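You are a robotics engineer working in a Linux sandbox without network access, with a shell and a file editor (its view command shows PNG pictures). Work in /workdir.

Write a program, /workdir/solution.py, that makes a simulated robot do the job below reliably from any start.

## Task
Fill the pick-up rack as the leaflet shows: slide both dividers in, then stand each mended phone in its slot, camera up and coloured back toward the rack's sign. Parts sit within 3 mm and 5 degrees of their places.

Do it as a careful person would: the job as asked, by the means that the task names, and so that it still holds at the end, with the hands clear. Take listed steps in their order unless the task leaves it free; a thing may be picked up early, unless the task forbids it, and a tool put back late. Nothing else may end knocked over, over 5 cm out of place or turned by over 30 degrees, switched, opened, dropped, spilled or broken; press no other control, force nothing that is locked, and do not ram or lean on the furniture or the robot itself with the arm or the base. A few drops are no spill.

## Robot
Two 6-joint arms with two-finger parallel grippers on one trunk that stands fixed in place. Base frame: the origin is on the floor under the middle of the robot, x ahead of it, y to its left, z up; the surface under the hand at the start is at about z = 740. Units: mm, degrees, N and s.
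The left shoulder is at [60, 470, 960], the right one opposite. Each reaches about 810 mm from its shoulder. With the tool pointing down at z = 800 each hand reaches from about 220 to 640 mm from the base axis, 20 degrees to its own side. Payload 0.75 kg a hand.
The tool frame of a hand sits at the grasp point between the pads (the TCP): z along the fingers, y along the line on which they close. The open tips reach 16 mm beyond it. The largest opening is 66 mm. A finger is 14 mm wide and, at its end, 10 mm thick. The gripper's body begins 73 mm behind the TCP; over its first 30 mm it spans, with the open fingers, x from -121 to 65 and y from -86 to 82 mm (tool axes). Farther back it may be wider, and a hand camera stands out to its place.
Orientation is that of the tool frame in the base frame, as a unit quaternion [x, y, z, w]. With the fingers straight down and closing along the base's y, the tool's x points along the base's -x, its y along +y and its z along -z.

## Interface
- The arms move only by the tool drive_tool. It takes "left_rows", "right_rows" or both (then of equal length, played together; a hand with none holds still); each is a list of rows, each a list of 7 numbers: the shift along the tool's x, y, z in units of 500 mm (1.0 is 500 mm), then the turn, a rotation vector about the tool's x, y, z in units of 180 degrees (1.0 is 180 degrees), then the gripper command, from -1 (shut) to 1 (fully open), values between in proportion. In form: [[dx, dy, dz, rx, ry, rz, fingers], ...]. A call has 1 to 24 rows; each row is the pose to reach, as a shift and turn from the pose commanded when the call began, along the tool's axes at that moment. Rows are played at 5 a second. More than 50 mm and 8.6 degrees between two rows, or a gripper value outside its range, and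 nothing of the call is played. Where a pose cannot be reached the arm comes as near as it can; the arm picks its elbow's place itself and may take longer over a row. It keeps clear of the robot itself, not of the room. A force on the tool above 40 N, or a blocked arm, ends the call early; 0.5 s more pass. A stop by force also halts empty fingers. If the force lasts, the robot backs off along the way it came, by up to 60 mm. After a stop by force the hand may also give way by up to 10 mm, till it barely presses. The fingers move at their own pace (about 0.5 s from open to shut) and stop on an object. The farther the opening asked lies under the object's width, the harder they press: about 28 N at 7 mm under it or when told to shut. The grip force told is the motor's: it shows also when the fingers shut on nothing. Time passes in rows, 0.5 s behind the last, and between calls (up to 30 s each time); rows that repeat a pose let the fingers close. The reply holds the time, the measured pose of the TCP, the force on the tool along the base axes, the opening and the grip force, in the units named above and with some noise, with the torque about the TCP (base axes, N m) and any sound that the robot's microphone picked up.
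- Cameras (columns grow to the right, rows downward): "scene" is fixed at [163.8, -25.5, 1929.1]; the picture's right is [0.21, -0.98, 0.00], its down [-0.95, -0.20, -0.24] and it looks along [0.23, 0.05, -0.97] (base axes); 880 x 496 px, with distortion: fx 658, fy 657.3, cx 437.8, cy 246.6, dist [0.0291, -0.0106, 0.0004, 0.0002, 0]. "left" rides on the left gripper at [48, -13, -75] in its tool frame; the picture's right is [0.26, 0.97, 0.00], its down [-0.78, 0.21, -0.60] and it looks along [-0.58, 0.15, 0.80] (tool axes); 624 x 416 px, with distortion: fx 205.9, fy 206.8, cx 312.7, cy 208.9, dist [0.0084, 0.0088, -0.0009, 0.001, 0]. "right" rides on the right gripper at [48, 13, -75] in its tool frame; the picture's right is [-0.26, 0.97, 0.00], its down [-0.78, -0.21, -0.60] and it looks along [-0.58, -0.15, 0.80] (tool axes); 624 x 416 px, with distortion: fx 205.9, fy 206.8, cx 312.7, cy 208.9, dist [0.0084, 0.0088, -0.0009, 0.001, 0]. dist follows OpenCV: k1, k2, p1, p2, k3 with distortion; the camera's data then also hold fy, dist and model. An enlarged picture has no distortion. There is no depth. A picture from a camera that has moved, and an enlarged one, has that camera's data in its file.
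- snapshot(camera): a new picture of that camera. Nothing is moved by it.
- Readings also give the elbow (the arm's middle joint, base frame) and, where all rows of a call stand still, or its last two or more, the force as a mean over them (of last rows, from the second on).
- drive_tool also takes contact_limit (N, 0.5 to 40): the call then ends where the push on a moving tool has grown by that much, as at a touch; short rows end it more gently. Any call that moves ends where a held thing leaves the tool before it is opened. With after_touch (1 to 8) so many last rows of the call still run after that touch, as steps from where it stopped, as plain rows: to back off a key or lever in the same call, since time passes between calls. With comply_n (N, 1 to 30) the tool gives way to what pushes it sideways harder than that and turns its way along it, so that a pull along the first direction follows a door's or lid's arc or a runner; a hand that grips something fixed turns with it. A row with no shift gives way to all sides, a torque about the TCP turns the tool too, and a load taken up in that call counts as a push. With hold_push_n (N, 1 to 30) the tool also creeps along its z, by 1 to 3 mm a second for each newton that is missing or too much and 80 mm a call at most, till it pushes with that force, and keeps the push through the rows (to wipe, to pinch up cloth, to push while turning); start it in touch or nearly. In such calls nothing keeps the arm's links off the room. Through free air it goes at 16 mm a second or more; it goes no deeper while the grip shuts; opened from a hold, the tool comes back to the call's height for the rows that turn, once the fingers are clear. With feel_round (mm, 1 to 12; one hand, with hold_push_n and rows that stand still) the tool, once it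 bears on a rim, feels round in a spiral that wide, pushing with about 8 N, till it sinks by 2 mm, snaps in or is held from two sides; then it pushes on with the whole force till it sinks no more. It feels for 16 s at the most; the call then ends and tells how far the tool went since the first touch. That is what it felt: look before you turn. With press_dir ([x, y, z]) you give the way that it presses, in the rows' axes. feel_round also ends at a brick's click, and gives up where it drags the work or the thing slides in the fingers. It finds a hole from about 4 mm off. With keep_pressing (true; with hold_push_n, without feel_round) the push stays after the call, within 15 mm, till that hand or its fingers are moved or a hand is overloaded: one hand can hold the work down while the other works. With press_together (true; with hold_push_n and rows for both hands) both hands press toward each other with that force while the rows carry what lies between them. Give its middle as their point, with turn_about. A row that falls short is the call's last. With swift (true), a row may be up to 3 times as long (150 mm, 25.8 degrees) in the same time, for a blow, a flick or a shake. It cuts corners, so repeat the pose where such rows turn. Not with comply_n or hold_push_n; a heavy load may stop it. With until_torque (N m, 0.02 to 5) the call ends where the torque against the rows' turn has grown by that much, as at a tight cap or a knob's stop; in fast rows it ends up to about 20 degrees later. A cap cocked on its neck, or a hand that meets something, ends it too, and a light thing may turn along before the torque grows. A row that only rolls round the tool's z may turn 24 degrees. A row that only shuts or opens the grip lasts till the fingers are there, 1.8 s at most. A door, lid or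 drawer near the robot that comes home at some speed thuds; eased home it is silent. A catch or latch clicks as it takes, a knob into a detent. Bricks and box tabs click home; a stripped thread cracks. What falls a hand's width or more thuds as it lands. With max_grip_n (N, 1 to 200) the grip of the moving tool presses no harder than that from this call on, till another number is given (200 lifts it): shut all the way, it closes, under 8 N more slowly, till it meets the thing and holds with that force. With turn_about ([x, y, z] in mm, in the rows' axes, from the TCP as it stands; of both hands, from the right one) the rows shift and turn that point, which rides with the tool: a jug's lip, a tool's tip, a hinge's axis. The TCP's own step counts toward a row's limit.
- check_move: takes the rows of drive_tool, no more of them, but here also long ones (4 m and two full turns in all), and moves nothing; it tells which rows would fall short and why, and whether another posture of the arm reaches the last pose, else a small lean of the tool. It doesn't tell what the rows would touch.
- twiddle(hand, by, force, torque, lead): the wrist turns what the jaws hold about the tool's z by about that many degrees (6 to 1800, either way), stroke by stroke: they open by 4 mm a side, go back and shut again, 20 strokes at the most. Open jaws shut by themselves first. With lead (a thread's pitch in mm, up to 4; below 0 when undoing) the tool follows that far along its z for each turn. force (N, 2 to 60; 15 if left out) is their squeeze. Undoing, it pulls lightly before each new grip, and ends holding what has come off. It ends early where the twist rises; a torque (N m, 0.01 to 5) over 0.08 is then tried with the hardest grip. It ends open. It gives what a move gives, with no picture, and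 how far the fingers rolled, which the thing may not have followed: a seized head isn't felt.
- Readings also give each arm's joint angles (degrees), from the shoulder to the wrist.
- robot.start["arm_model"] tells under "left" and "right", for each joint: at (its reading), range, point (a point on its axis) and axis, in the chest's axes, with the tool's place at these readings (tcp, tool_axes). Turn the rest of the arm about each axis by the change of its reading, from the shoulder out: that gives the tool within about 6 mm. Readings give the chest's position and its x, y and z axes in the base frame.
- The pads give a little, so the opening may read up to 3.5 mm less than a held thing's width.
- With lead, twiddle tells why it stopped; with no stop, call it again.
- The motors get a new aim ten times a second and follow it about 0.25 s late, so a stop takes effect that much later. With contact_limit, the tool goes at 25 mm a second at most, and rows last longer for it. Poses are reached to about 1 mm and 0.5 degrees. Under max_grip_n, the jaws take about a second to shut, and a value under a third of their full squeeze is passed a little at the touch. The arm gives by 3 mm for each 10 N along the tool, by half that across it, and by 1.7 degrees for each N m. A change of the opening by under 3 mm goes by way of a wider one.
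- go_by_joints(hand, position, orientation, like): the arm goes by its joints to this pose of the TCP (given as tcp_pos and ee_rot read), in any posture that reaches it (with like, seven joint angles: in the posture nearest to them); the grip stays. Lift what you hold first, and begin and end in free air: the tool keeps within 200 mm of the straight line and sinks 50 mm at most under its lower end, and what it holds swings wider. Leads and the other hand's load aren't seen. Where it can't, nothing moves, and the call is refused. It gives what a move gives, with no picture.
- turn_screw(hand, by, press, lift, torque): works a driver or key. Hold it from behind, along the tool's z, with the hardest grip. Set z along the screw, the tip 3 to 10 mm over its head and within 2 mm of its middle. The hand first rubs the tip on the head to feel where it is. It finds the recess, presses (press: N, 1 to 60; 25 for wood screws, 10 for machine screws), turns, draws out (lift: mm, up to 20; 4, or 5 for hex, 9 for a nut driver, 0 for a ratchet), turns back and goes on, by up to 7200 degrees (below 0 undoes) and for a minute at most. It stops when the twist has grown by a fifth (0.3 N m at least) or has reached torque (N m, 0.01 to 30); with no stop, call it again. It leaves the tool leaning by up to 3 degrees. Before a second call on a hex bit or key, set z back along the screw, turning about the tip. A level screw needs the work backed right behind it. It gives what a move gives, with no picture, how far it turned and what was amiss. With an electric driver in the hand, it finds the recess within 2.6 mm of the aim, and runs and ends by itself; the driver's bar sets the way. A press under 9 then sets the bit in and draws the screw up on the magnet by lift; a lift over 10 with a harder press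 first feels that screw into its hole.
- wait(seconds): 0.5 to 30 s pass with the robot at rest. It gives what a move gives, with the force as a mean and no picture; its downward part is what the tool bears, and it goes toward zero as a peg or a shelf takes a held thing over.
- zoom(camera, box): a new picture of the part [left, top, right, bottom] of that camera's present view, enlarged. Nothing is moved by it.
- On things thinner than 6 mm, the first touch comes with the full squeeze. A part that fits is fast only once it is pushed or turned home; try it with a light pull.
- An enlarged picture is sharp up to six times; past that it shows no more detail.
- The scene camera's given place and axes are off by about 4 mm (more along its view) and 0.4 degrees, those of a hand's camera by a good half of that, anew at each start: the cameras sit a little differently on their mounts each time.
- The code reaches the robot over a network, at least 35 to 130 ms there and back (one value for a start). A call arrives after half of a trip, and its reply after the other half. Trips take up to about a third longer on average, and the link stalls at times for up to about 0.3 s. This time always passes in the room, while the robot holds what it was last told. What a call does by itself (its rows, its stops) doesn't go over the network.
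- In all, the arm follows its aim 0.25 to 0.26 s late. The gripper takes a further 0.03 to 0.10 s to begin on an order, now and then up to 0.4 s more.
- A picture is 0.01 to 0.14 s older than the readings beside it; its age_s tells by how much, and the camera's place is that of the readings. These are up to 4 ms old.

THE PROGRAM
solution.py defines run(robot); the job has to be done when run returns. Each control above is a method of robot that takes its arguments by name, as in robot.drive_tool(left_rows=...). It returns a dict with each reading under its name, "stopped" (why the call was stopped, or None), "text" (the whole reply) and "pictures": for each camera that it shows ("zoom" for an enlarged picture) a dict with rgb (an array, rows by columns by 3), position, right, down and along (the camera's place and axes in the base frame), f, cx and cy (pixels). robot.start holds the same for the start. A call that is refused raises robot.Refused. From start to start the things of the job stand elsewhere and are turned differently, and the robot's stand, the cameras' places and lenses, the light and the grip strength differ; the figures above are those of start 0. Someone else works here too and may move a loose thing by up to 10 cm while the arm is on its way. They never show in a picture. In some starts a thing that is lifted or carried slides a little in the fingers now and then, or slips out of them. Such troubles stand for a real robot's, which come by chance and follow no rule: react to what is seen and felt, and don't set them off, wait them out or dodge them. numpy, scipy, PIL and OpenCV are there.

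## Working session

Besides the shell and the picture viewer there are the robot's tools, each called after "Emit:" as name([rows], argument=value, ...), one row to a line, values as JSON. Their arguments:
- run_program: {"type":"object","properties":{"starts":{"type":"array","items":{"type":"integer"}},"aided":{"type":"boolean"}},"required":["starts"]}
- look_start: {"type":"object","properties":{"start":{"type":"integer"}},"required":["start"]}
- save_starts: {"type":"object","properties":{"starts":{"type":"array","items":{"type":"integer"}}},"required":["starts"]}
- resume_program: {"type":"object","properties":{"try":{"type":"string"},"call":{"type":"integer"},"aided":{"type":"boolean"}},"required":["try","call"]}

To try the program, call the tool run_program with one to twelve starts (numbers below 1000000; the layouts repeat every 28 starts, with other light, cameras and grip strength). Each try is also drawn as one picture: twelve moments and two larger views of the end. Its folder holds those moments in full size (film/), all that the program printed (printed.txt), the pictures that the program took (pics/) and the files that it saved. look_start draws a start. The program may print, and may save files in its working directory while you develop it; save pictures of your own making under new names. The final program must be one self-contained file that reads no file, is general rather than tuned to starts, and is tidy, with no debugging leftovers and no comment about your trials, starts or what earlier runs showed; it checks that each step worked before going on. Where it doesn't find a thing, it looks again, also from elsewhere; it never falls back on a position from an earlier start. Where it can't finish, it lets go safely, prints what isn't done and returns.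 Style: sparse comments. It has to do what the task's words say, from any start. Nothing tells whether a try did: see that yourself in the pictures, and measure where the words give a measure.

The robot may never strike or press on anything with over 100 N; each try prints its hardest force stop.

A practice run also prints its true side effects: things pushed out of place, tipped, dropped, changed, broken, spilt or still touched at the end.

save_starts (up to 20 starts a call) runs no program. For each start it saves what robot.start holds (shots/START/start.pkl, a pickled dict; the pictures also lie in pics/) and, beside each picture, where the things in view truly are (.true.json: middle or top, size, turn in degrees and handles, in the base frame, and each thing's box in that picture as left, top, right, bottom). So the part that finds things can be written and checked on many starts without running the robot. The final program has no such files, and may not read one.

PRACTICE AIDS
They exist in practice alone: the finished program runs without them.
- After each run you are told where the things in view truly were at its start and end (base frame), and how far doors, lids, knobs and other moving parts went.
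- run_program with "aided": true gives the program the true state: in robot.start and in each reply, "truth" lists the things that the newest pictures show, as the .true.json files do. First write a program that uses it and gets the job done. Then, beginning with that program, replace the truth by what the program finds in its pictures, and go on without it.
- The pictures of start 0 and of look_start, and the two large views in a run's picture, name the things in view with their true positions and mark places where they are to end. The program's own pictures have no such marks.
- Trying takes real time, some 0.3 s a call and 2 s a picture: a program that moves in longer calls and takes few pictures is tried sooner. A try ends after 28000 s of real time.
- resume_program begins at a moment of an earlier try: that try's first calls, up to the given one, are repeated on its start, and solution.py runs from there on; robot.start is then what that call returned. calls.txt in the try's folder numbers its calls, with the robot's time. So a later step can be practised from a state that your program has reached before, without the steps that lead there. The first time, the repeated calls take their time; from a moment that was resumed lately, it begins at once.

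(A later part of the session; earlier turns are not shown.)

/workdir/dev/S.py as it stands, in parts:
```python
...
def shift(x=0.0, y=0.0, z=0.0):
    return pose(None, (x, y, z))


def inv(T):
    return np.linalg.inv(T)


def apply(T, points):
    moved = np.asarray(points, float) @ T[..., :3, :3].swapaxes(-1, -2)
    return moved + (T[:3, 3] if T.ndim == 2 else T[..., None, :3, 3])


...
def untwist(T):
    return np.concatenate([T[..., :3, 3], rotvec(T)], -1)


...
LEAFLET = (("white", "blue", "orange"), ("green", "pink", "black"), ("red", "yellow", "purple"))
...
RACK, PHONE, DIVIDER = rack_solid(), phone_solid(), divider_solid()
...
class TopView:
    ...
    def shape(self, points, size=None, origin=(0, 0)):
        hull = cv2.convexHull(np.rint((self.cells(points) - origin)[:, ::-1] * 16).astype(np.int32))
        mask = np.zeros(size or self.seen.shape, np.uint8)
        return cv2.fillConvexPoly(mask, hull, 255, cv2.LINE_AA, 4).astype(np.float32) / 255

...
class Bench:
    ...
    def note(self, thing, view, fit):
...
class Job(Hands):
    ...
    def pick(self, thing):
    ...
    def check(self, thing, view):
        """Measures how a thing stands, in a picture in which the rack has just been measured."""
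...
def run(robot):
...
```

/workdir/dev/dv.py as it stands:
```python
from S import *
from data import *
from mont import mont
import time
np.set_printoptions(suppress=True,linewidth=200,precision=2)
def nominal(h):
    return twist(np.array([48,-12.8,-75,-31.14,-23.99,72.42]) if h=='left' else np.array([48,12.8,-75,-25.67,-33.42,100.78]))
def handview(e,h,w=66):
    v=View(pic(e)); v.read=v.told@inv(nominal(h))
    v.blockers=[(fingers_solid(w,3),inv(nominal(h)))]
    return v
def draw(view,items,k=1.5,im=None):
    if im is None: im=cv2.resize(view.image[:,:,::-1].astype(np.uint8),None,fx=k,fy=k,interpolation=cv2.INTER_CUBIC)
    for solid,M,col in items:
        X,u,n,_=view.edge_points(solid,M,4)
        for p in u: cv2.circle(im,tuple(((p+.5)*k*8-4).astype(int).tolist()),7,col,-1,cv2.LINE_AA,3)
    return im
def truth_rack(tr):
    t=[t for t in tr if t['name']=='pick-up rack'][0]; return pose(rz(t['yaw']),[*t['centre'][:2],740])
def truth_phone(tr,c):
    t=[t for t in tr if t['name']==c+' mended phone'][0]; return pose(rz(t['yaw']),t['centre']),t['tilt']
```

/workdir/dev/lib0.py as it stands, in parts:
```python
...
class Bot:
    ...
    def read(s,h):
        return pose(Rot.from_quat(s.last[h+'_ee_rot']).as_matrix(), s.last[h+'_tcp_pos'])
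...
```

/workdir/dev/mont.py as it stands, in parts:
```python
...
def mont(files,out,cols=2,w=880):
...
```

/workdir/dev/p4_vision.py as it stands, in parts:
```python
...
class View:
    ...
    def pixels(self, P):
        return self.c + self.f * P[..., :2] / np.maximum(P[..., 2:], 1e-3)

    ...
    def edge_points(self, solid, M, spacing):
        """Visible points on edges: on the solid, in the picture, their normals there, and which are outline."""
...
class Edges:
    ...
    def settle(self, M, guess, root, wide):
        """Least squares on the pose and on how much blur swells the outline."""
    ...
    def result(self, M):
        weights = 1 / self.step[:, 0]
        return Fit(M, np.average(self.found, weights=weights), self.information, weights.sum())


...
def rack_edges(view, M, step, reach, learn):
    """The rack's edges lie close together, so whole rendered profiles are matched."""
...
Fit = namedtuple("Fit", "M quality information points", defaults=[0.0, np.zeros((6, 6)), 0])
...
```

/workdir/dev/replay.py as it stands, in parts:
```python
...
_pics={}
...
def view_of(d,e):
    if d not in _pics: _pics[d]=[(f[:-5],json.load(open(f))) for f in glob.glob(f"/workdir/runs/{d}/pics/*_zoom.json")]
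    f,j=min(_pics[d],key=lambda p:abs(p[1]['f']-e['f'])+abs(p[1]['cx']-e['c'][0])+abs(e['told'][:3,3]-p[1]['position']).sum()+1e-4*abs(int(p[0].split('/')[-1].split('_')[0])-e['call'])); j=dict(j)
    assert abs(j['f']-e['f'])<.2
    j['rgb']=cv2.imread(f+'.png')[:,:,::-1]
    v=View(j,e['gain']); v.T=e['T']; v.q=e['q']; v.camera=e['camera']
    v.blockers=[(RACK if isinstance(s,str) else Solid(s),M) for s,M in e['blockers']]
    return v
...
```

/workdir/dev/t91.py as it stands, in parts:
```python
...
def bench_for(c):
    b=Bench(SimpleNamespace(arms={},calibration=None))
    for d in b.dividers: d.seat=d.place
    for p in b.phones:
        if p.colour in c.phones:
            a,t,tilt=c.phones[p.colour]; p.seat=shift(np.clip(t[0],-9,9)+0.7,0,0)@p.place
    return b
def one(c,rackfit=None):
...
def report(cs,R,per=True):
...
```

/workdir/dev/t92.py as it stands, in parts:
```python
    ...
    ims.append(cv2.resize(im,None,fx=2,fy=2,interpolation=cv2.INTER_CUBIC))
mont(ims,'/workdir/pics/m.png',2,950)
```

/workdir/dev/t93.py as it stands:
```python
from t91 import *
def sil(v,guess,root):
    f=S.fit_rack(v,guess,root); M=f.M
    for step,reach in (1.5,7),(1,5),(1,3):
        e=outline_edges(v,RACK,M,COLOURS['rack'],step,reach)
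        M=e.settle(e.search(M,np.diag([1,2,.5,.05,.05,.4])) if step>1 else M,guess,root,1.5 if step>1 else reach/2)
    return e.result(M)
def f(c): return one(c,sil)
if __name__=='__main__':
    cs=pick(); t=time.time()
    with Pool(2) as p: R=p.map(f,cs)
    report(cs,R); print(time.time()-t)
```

```bash
cd /workdir/dev; cat > t94.py <<'E'
from t93 import *
def pose_only(c):
    e=c.e; v=view_of(c.run,e); f=sil(v,*e['args'])
    ed=rack_edges(v,f.M,1,3,True); M2=ed.settle(f.M,*e['args'],1.8); 
    return f.M,f.quality,M2,ed.result(M2).quality,e['fit'][1]
if __name__=='__main__':
    cs=pick(6)
    with Pool(2) as p: R=p.map(pose_only,cs)
    for c,r in zip(cs,R): c.M,c.M2=r[0],r[2]
    pickle.dump(cs,open('reviews_sil.pkl','wb'))
    for r in sorted({c.run for c in cs}):
        X=[(q,q2,q0,*untwist(inv(M)@M2)) for c,(M,q,M2,q2,q0) in zip(cs,R) if c.run==r]
        print(r,np.mean(X,0),abs(np.array(X)[:,3:5]).max(0))
E
OMP_NUM_THREADS=1 python3 t94.py
```

```text
018_start0 [ 0.91  0.8   0.8   0.07 -0.42 -1.    0.01 -0.04  0.02] [0.11 0.5 ]
018_start1 [ 0.92  0.75  0.75 -0.57 -0.32  1.43 -0.05  0.07  0.01] [0.65 0.39]
018_start10 [ 0.93  0.59  0.6   0.09  0.02 -0.28  0.14 -0.04  0.01] [0.13 0.06]
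018_start11 [ 0.94  0.66  0.71  0.12 -0.12 -0.42  0.   -0.11 -0.01] [0.29 0.15]
018_start12 [ 0.86  0.7   0.69  0.05 -0.14 -0.2   0.04  0.02  0.01] [0.23 0.32]
018_start13 [ 0.87  0.76  0.75 -0.18 -0.02 -0.32 -0.11 -0.01  0.02] [0.29 0.14]
018_start2 [ 0.91  0.62  0.56  0.18 -0.11 -0.53  0.01  0.03  0.03] [1.14 0.28]
018_start3 [ 0.92  0.82  0.8   0.29 -0.38  0.53  0.05 -0.03 -0.01] [0.52 0.6 ]
018_start4 [ 0.9   0.76  0.77  0.   -0.34 -0.22  0.02 -0.    0.  ] [0.03 0.53]
018_start6 [ 0.9   0.8   0.8  -0.19 -0.11  0.42  0.11 -0.04 -0.03] [0.25 0.23]
018_start7 [ 0.91  0.78  0.78 -0.37  0.16  0.79 -0.1   0.01 -0.05] [0.66 0.37]
018_start8 [ 0.87  0.76  0.76 -0.04 -0.42 -0.64  0.06 -0.01  0.02] [0.07 0.64]
021_start28 [ 0.9   0.8   0.79  0.02 -0.69 -1.71 -0.    0.03 -0.02] [0.04 0.94]
021_start29 [ 0.92  0.75  0.74  0.01 -0.17 -0.41 -0.01 -0.06 -0.02] [0.88 0.23]
021_start30 [ 0.79  0.65  0.64 -0.27  0.04  0.5   0.05 -0.04  0.01] [1.   0.27]
021_start32 [ 0.85  0.57  0.58 -0.08 -1.85 -1.27 -0.01  0.01 -0.07] [0.18 2.56]
021_start33 [ 0.92  0.7   0.6  -0.04  0.21 -0.88  0.1   0.07  0.01] [0.13 0.3 ]
021_start34 [ 0.92  0.74  0.75  0.05 -0.1   0.09 -0.02 -0.01 -0.03] [0.1  0.22]
021_start36 [ 0.91  0.79  0.79 -0.03 -1.24 -2.86  0.04  0.01 -0.01] [0.09 1.42]
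021_start37 [ 0.91  0.77  0.66  0.97 -0.27 -1.87 -0.04 -0.05  0.03] [1.21 0.33]
021_start38 [ 0.89  0.85  0.83  0.16 -0.07  0.09 -0.01 -0.01  0.06] [0.16 0.07]
021_start39 [ 0.92  0.78  0.58  0.05 -0.08 -0.18 -0.08  0.02  0.02] [0.72 0.24]
021_start40 [ 0.92  0.78  0.77  0.24 -0.27  0.51  0.06 -0.01  0.04] [0.36 0.36]
021_start41 [ 0.9   0.8   0.8   0.26 -0.32 -1.87 -0.16 -0.03 -0.05] [0.35 0.4 ]
```

```bash
cd /workdir/dev; cat > t95.py <<'E'
from t91 import *
cs=pickle.load(open('reviews_sil.pkl','rb'))
which=sys.argv[1] if len(sys.argv)>1 else 'M'
def f(c): return one(c,lambda v,g,r:Fit(getattr(c,which),0.8))
if __name__=='__main__':
    t=time.time()
    with Pool(2) as p: R=p.map(f,cs)
    report(cs,R,'-q' not in sys.argv); print(time.time()-t)
    pickle.dump(R,open('r95.pkl','wb'))
    for col in sum(LEAFLET,()):
        E=np.array([a-t for q,o in R for n,ok,a,t,ang,tilt in o if ok and tilt>87 and n==col])
        print('%-7s n %3d unseen %d'%(col,len(E),sum(not ok for q,o in R for n,ok,*_ in o if n==col)),'med',np.median(E,0),'rms',(E-[0,.4]).std(0),'>2: %d'%(np.linalg.norm(E-[0,.4],axis=1)>2).sum())
    print([(i,c.run[2:],n,(a-t).round(1).tolist(),round(ang),tilt) for i,(c,(q,o)) in enumerate(zip(cs,R)) for n,ok,a,t,ang,tilt in o if ok and np.linalg.norm(a-t-[0,.4])>2])
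    print('unseen',[(i,c.run[2:],n,tilt) for i,(c,(q,o)) in enumerate(zip(cs,R)) for n,ok,a,t,ang,tilt in o if not ok])
E
OMP_NUM_THREADS=1 python3 t95.py M2 -q | head -11; OMP_NUM_THREADS=1 python3 t95.py M -q
```

```text
ALL rms [0.69 0.93] >2mm 0.057
171.32768440246582
white   n 128 unseen 0 med [0.26 0.37] rms [0.43 0.88] >2: 5
blue    n 123 unseen 2 med [0.03 0.29] rms [0.41 0.42] >2: 0
orange  n 133 unseen 1 med [0.04 0.52] rms [0.85 0.53] >2: 7
green   n  80 unseen 4 med [0.16 0.17] rms [0.85 0.69] >2: 4
pink    n  83 unseen 3 med [0.26 0.4 ] rms [0.55 0.53] >2: 1
black   n  81 unseen 4 med [-0.12  0.49] rms [0.68 0.66] >2: 3
red     n  31 unseen 4 med [0.29 0.33] rms [0.85 0.79] >2: 2
yellow  n  34 unseen 0 med [0.06 0.38] rms [0.85 1.9 ] >2: 3
purple  n  44 unseen 6 med [-0.05  0.51] rms [0.81 0.52] >2: 1
ALL rms [0.65 1.47] >2mm 0.091
170.07830548286438
white   n 128 unseen 0 med [0.15 0.34] rms [0.48 0.94] >2: 6
blue    n 123 unseen 2 med [0.02 0.25] rms [0.44 0.66] >2: 1
orange  n 133 unseen 1 med [-0.13  0.45] rms [0.69 0.56] >2: 5
green   n  80 unseen 4 med [0.12 0.19] rms [0.88 0.71] >2: 4
pink    n  83 unseen 3 med [0.16 0.43] rms [0.58 0.51] >2: 1
black   n  81 unseen 4 med [-0.22  0.44] rms [0.67 0.67] >2: 3
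red     n  31 unseen 4 med [0.24 0.4 ] rms [0.85 0.78] >2: 2
yellow  n  34 unseen 0 med [0.06 0.42] rms [0.78 1.95] >2: 4
purple  n  44 unseen 6 med [-0.1   0.49] rms [0.61 0.46] >2: 1
[(20, '8_start11', 'orange', [-3.0, -0.3], 0, 90.0), (21, '8_start11', 'orange', [-2.1, -0.1], 0, 90.0), (22, '8_start11', 'white', [-0.9, -2.0], 1, 90.0), (22, '8_start11', 'orange', [-3.1, -0.3], 0, 90.0), (22, '8_start11', 'green', [-4.1, -1.8], 0, 90.0), (23, '8_start11', 'orange', [-2.1, 0.0], 0, 90.0), (23, '8_start11', 'red', [-2.9, 2.0], 2, 90.0), (34, '8_start13', 'pink', [0.2, -2.3], 0, 90.0), (34, '8_start13', 'yellow', [2.8, -2.2], 0, 90.0), (38, '8_start2', 'white', [-0.9, -3.1], 0, 90.0), (41, '8_start2', 'red', [-0.8, -1.7], 0, 90.0), (50, '8_start4', 'black', [3.1, 0.6], 0, 90.0), (72, '1_start28', 'white', [1.2, 2.0], 0, 90.0), (87, '1_start30', 'green', [4.2, -1.3], 0, 90.0), (91, '1_start32', 'white', [0.3, 2.7], 0, 90.0), (92, '1_start32', 'white', [0.6, 3.6], 0, 90.0), (93, '1_start32', 'white', [0.5, 3.5], 0, 90.0), (116, '1_start37', 'yellow', [0.4, 8.8], 7, 90.0), (118, '1_start38', 'blue', [0.2, 5.8], 5, 90.0), (120, '1_start39', 'yellow', [-0.8, -5.0], 0, 90.0), (121, '1_start39', 'green', [1.5, -1.7], 0, 90.0), (121, '1_start39', 'black', [2.4, 0.9], 0, 90.0), (123, '1_start39', 'yellow', [0.2, 4.2], 5, 90.0), (124, '1_start39', 'green', [-2.8, 0.7], 0, 90.0), (124, '1_start39', 'black', [-0.6, -2.5], 0, 90.0), (124, '1_start39', 'purple', [2.3, 0.9], 0, 90.0), (131, '1_start41', 'orange', [2.3, -0.8], 0, 90.0)]
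unseen [(10, '8_start1', 'red', 90.0), (10, '8_start1', 'purple', 90.0), (16, '8_start10', 'purple', 90.0), (17, '8_start10', 'red', 90.0), (22, '8_start11', 'purple', 90.0), (42, '8_start3', 'orange', 90.0), (45, '8_start3', 'black', 90.0), (46, '8_start3', 'red', 90.0), (58, '8_start6', 'red', 90.0), (74, '1_start28', 'green', 90.0), (75, '1_start28', 'purple', 90.0), (84, '1_start30', 'black', 90.0), (85, '1_start30', 'pink', 90.0), (87, '1_start30', 'purple', 90.0), (90, '1_start32', 'blue', 90.0), (91, '1_start32', 'black', 90.0), (95, '1_start33', 'green', 90.0), (100, '1_start34', 'green', 90.0), (101, '1_start34', 'pink', 90.0), (102, '1_start34', 'black', 90.0), (108, '1_start36', 'pink', 90.0), (119, '1_start39', 'purple', 90.0), (126, '1_start40', 'green', 90.0), (131, '1_start41', 'blue', 90.0)]
```

```bash
cd /workdir/dev; cat > t96.py <<'E'
from t91 import *
cs=pickle.load(open('reviews_sil.pkl','rb'))
ims=[]
for a in sys.argv[1:]:
    i,col=a.split(':'); c=cs[int(i)]; v=view_of(c.run,c.e); b=bench_for(c)
    v.blockers=[(s,M) for s,M in v.blockers if len(s.pieces)>1]
    b.note(b.rack,v,Fit(c.M2)); p=[p for p in b.phones if p.colour==col][0]
    rec=[]; f0=b.fit
    def fit(*x): r=f0(*x); rec.append(r); return r
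    b.fit=fit
    ok=Job.check(SimpleNamespace(bench=b,rack=b.rack),p,v)
    t=c.phones[col][1]; Mt=c.M2@shift(t[0],t[1]+.4)@p.place
    best=inv(v.T)@p.pose if ok else rec[0].M
    print(a,ok,[round(r.quality,2) for r in rec],rec[0].points,(p.seat-p.place)[:2,3],t)
    k=5; im=cv2.resize(v.image[:,:,::-1].astype(np.uint8),None,fx=k,fy=k,interpolation=cv2.INTER_CUBIC)
    v.blockers+=[(o.solid,inv(v.T)@o.pose) for o in b.things if o is not p and o.pose is not None]
    for M,colr in (Mt,(255,255,0)),(best,(0,0,255)):
        for u in v.edge_points(PHONE,M,6)[1]: cv2.circle(im,tuple(((u+.5)*k-.5).astype(int).tolist()),2,colr,-1,cv2.LINE_AA)
    u=v.pixels(apply(Mt,PHONE.points)); m=((u.min(0)+u.max(0))/2*k).astype(int); h=int(np.ptp(u,axis=0).max()*k/2+50)
    im=cv2.getRectSubPix(im,(2*h,2*h),tuple(map(float,m))); cv2.putText(im,a,(5,30),0,1,(0,0,255),2); ims.append(im)
mont(ims,'/workdir/pics/m.png',3,620)
E
python3 t96.py 20:orange 22:green 50:black 87:green 120:yellow 124:green 10:red 45:black 101:pink
```

```text
20:orange True [np.float64(0.82), np.float64(0.41), np.float64(0.76)] 93.0 [1.17 1.56] [ 3.5  1.6 -0.5]
22:green True [np.float64(0.85), np.float64(0.75), np.float64(0.85)] 88.0 [-3.16  0.66] [ 0.6  2.3 -0.5]
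50:black True [np.float64(0.86), np.float64(0.51), np.float64(0.82)] 57.0 [0.38 2.25] [-2.9  1.4 -0.5]
87:green True [np.float64(0.81), np.float64(0.36), np.float64(0.32)] 50.0 [ 4.87 -0.17] [ 0.6  1.  -0.5]
120:yellow True [np.float64(0.73), np.float64(0.68), np.float64(0.74)] 42.0 [-4.74 -3.65] [-3.5  1.5 -0.5]
124:green True [np.float64(0.86), np.float64(0.27), np.float64(0.8)] 42.0 [-2.62  2.15] [ 0.2  1.5 -0.5]
10:red False [np.float64(0.22), np.float64(0.28), np.float64(0.11)] 88.0 [-0.5  0. ] [-1.2 -1.1 -0.5]
45:black False [np.float64(0.11), np.float64(0.31), np.float64(0.1)] 66.0 [-1.5  0. ] [-2.2 -1.3 -0.5]
101:pink False [np.float64(0.22), np.float64(0.22), np.float64(0.05)] 52.0 [-2.2  0. ] [-2.9 -2.1 -0.5]
```

View /workdir/pics/m.png

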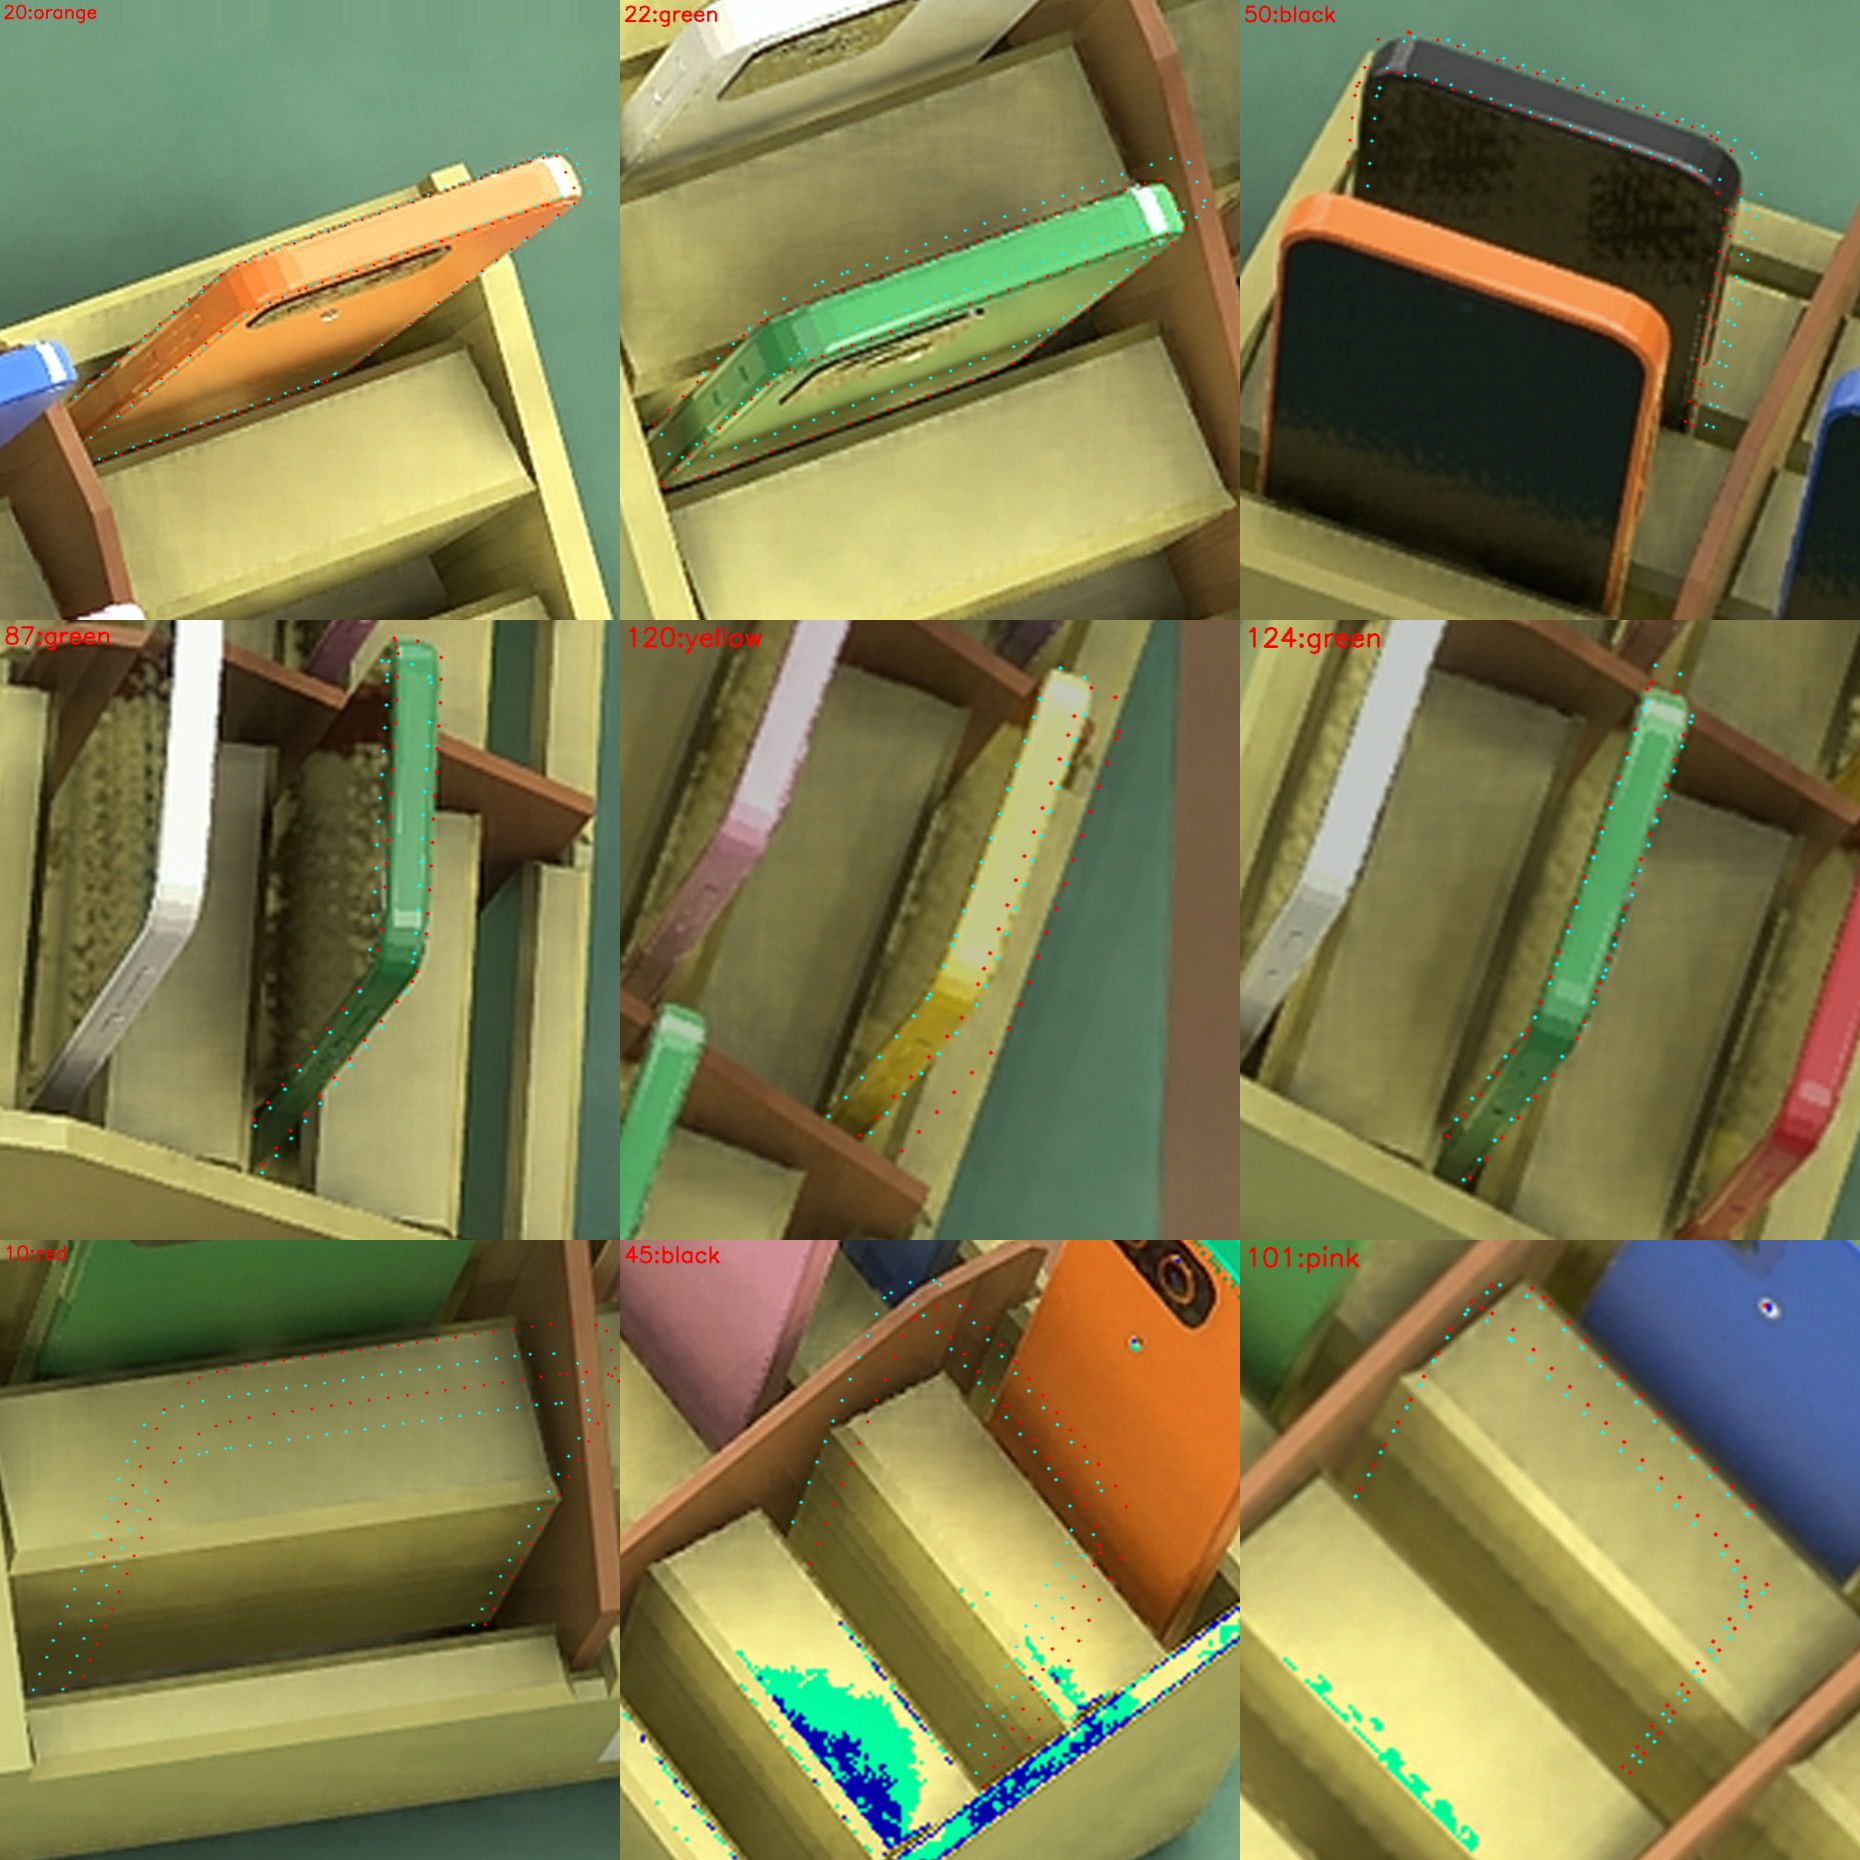

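```bash
cd /workdir/runs/021_start39; head -30 calls.txt | cut -c1-150; ls pics | head -20; ls pics/*zoom.png | wc -l; grep -c zoom calls.txt
```

```text
1 1.0 s go_by_joints
2 4.3 s drive_tool
3 5.1 s go_by_joints
4 10.0 s drive_tool
5 10.1 s zoom
6 10.4 s zoom
7 10.8 s zoom
8 11.5 s zoom
9 13.2 s zoom
10 14.4 s zoom
11 15.2 s zoom
12 15.9 s zoom
13 16.7 s zoom
14 17.3 s zoom
15 18.0 s zoom
16 18.6 s zoom
17 19.1 s zoom
18 19.6 s zoom
19 20.5 s zoom
20 21.2 s zoom
21 21.9 s zoom
22 22.8 s zoom
23 23.8 s zoom
24 24.3 s zoom
25 27.9 s drive_tool
26 28.0 s zoom
27 28.3 s zoom
28 32.4 s drive_tool
29 35.4 s drive_tool
30 35.5 s zoom
000_left.json
000_left.png
000_right.json
000_right.png
000_scene.json
000_scene.png
006_zoom.json
006_zoom.png
007_zoom.json
007_zoom.png
009_zoom.json
009_zoom.png
010_zoom.json
010_zoom.png
011_zoom.json
011_zoom.png
012_zoom.json
012_zoom.png
013_zoom.json
013_zoom.png
384
384
```

```bash
cd /workdir/dev; python3 - <<'E'
s=open('replay.py').read()
a=s.index("    if d not in _pics"); b=s.index("    j['rgb']")
s=s[:a]+'''    if d not in _pics:
        calls=[int(l.split()[0]) for l in open(f'/workdir/runs/{d}/calls.txt') if l.split()[-1]=='zoom']
        files=sorted(glob.glob(f"/workdir/runs/{d}/pics/*_zoom.json"),key=lambda f:int(f.split('/')[-1].split('_')[0]))
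        _pics[d]=[(c,f[:-5],json.load(open(f))) for c,f in zip(calls[-len(files):],files)]
    _,f,j=[p for p in _pics[d] if p[0]<=e['call'] and abs(p[2]['f']-e['f'])+abs(p[2]['cx']-e['c'][0])<.3][-1]; j=dict(j)
'''+s[b:]
open('replay.py','w').write(s)
E
sed -i 's/v.image\[:,:,::-1\].astype/v.image[:,:,::-1].clip(0,255).astype/' t96.py
OMP_NUM_THREADS=1 python3 t94.py | cut -c1-100;  OMP_NUM_THREADS=1 python3 t95.py M -q | head -1; OMP_NUM_THREADS=1 python3 t95.py M2
```

```text
018_start0 [ 0.91  0.8   0.8   0.07 -0.42 -1.    0.01 -0.04  0.02] [0.11 0.5 ]
018_start1 [ 0.92  0.75  0.75 -0.57 -0.31  1.43 -0.04  0.07  0.01] [0.65 0.39]
018_start10 [ 0.93  0.6   0.6   0.09  0.02 -0.26  0.14 -0.04  0.  ] [0.13 0.07]
018_start11 [ 0.94  0.65  0.71  0.11 -0.12 -0.4   0.01 -0.11 -0.01] [0.29 0.15]
018_start12 [ 0.86  0.7   0.69  0.05 -0.14 -0.2   0.04  0.02  0.01] [0.23 0.32]
018_start13 [ 0.87  0.76  0.75 -0.17 -0.02 -0.31 -0.11 -0.01  0.01] [0.29 0.14]
018_start2 [ 0.92  0.62  0.56  0.17 -0.11 -0.51  0.02  0.03  0.03] [1.25 0.29]
018_start3 [ 0.92  0.83  0.8   0.29 -0.4   0.54  0.06 -0.03 -0.01] [0.51 0.61]
018_start4 [ 0.9   0.76  0.77  0.01 -0.36 -0.25  0.01 -0.    0.  ] [0.03 0.55]
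018_start6 [ 0.9   0.8   0.8  -0.19 -0.11  0.41  0.12 -0.04 -0.03] [0.25 0.23]
018_start7 [ 0.91  0.78  0.78 -0.37  0.16  0.79 -0.1   0.01 -0.05] [0.66 0.37]
018_start8 [ 0.87  0.76  0.76 -0.04 -0.42 -0.64  0.06 -0.01  0.02] [0.07 0.64]
021_start28 [ 0.9   0.79  0.79  0.01 -0.69 -1.73 -0.    0.03 -0.02] [0.03 0.97]
021_start29 [ 0.92  0.75  0.74  0.01 -0.17 -0.41 -0.01 -0.06 -0.02] [0.88 0.23]
021_start30 [ 0.79  0.65  0.64 -0.2   0.01  0.38  0.04 -0.05  0.01] [1.   0.27]
021_start32 [ 0.85  0.57  0.58 -0.09 -1.96 -1.36  0.    0.01 -0.08] [0.18 2.95]
021_start33 [ 0.92  0.69  0.6  -0.04  0.22 -0.91  0.1   0.07  0.01] [0.13 0.3 ]
021_start34 [ 0.92  0.75  0.75  0.04 -0.15  0.21 -0.02 -0.01 -0.02] [0.08 0.37]
021_start36 [ 0.91  0.79  0.79 -0.03 -1.24 -2.85  0.04  0.01 -0.01] [0.09 1.42]
021_start37 [ 0.91  0.77  0.66  0.97 -0.27 -1.87 -0.04 -0.05  0.03] [1.21 0.33]
021_start38 [ 0.89  0.85  0.83  0.16 -0.07  0.09 -0.01 -0.01  0.06] [0.16 0.07]
021_start39 [ 0.91  0.77  0.58  0.03 -0.08 -0.12 -0.09  0.02  0.02] [0.54 0.17]
021_start40 [ 0.92  0.78  0.77  0.24 -0.27  0.49  0.05 -0.01  0.04] [0.36 0.36]
021_start41 [ 0.9   0.79  0.8   0.27 -0.32 -1.86 -0.17 -0.03 -0.05] [0.35 0.4 ]
ALL rms [0.59 1.44] >2mm 0.072
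018_start0   n  24 q 0.80 min 0.80 mean [-0.1  0.8] rms [0.5 0.9] max [1.9 1.6] unseen 0 falsetip 0
018_start1   n  30 q 0.80 min 0.80 mean [0.4 0.3] rms [0.6 0.5] max [1.3 1.1] unseen 0 falsetip 0
018_start10  n  29 q 0.80 min 0.80 mean [0.  0.8] rms [0.5 0.9] max [1.1 1.7] unseen 0 falsetip 0
018_start11  n  29 q 0.80 min 0.80 mean [-1.   0.3] rms [1.8 0.5] max [4.2 0.9] unseen 0 falsetip 0
018_start12  n  34 q 0.80 min 0.80 mean [0.1 0.2] rms [0.3 0.5] max [0.6 1.3] unseen 0 falsetip 0
018_start13  n  38 q 0.80 min 0.80 mean [-0.   0.3] rms [0.3 0.5] max [0.7 0.9] unseen 0 falsetip 0
018_start2   n  23 q 0.80 min 0.80 mean [-0.1  0.3] rms [0.5 0.6] max [1.8 1.1] unseen 0 falsetip 0
018_start3   n  34 q 0.80 min 0.80 mean [0.4 0.2] rms [0.5 0.4] max [1.  0.7] unseen 0 falsetip 0
018_start4   n  33 q 0.80 min 0.80 mean [-0.1  0.8] rms [0.4 0.8] max [0.7 1.6] unseen 0 falsetip 0
018_start6   n  33 q 0.80 min 0.80 mean [-0.5  0.3] rms [0.6 0.6] max [0.9 1.5] unseen 0 falsetip 0
018_start7   n  34 q 0.80 min 0.80 mean [0.1 0.7] rms [0.5 0.8] max [1.1 1.2] unseen 0 falsetip 0
018_start8   n  35 q 0.80 min 0.80 mean [0. 1.] rms [0.4 1.2] max [0.8 2. ] unseen 0 falsetip 0
021_start28  n  39 q 0.80 min 0.80 mean [-0.2  1.1] rms [0.7 1.3] max [1.2 2.2] unseen 0 falsetip 0
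021_start29  n  33 q 0.80 min 0.80 mean [-0.2 -0.1] rms [0.4 0.5] max [1.1 1.2] unseen 0 falsetip 0
021_start30  n  32 q 0.80 min 0.80 mean [0.1 0.4] rms [0.3 0.8] max [0.8 1.4] unseen 0 falsetip 0
021_start32  n  14 q 0.80 min 0.80 mean [0.2 1.7] rms [0.9 2.7] max [2.7 8. ] unseen 0 falsetip 2
021_start33  n  45 q 0.80 min 0.80 mean [0.2 0.3] rms [0.3 0.4] max [0.7 0.8] unseen 0 falsetip 0
021_start34  n  39 q 0.80 min 0.80 mean [0.2 0.3] rms [0.6 0.6] max [1.1 1.5] unseen 0 falsetip 0
021_start36  n  34 q 0.80 min 0.80 mean [-0.2  0.3] rms [0.6 0.4] max [1.2 1.2] unseen 0 falsetip 0
021_start37  n  35 q 0.80 min 0.80 mean [0.2 0.7] rms [0.6 1.6] max [1.3 8.8] unseen 0 falsetip 1
021_start38  n   1 q 0.80 min 0.80 mean [-0.3  1.7] rms [0.3 1.7] max [0.3 1.7] unseen 0 falsetip 0
021_start39  n  48 q 0.80 min 0.80 mean [0.4 0.4] rms [0.9 1. ] max [1.9 5.1] unseen 0 falsetip 0
021_start40  n  34 q 0.80 min 0.80 mean [0.3 0. ] rms [0.4 0.4] max [0.8 0.7] unseen 0 falsetip 0
021_start41  n  31 q 0.80 min 0.80 mean [ 0.2 -0. ] rms [0.3 0.3] max [0.6 0.9] unseen 0 falsetip 0
ALL rms [0.63 0.98] >2mm 0.044
176.8266146183014
white   n 128 unseen 0 med [0.27 0.39] rms [0.41 0.81] >2: 3
blue    n 125 unseen 0 med [0.06 0.29] rms [0.41 0.42] >2: 0
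orange  n 134 unseen 0 med [0.05 0.52] rms [0.81 0.51] >2: 6
green   n  84 unseen 0 med [0.16 0.24] rms [0.46 0.63] >2: 0
pink    n  86 unseen 0 med [0.24 0.4 ] rms [0.54 0.4 ] >2: 0
black   n  85 unseen 0 med [0.01 0.5 ] rms [0.63 0.99] >2: 1
red     n  35 unseen 0 med [0.48 0.3 ] rms [0.61 0.63] >2: 0
yellow  n  34 unseen 0 med [0.05 0.39] rms [0.69 1.82] >2: 2
purple  n  50 unseen 0 med [-0.05  0.55] rms [0.81 0.5 ] >2: 2
[(18, '8_start11', 'orange', [-2.6, 0.0], 0, 90.0), (19, '8_start11', 'orange', [-3.1, -0.0], 0, 90.0), (20, '8_start11', 'orange', [-4.2, -0.4], 0, 90.0), (21, '8_start11', 'orange', [-2.6, -0.0], 0, 90.0), (22, '8_start11', 'orange', [-4.1, -0.3], 0, 90.0), (22, '8_start11', 'purple', [-3.9, 0.6], 0, 90.0), (23, '8_start11', 'orange', [-3.2, -0.0], 0, 90.0), (23, '8_start11', 'purple', [-2.3, 0.9], 0, 90.0), (91, '1_start32', 'white', [0.2, 2.8], 0, 90.0), (91, '1_start32', 'black', [2.7, 8.0], 6, 90.0), (92, '1_start32', 'white', [0.5, 3.4], 0, 90.0), (93, '1_start32', 'white', [0.3, 3.4], 0, 90.0), (116, '1_start37', 'yellow', [0.5, 8.8], 7, 90.0), (120, '1_start39', 'yellow', [-1.2, -5.1], 0, 90.0)]
unseen []
```

```bash
cd /workdir/dev; cat > t97.py <<'E'
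from t91 import *
cs=pickle.load(open('reviews_sil.pkl','rb'))
ims=[]
for i in sys.argv[1:]:
    c=cs[int(i)]; v=view_of(c.run,c.e); k=3
    im=cv2.resize(v.image[:,:,::-1].clip(0,255).astype(np.uint8),None,fx=k,fy=k,interpolation=cv2.INTER_CUBIC)
    for M,colr in (c.M,(255,0,0)),(c.M2,(0,0,255)):
        for u in v.edge_points(RACK,M,7)[1]: cv2.circle(im,tuple(((u+.5)*k-.5).astype(int).tolist()),2,colr,-1,cv2.LINE_AA)
    u=v.pixels(apply(c.M,RACK.points))*k; lo=np.maximum(u.min(0)-60,0).astype(int); hi=(u.max(0)+60).astype(int)
    im=im[lo[1]:hi[1],lo[0]:hi[0]]
    if im.shape[0]>im.shape[1]: im=cv2.rotate(im,cv2.ROTATE_90_CLOCKWISE)
    ims.append(im)
mont(ims,'/workdir/pics/m.png',1,1500)
E
python3 t97.py 22 92
```

```text
(no output)
```

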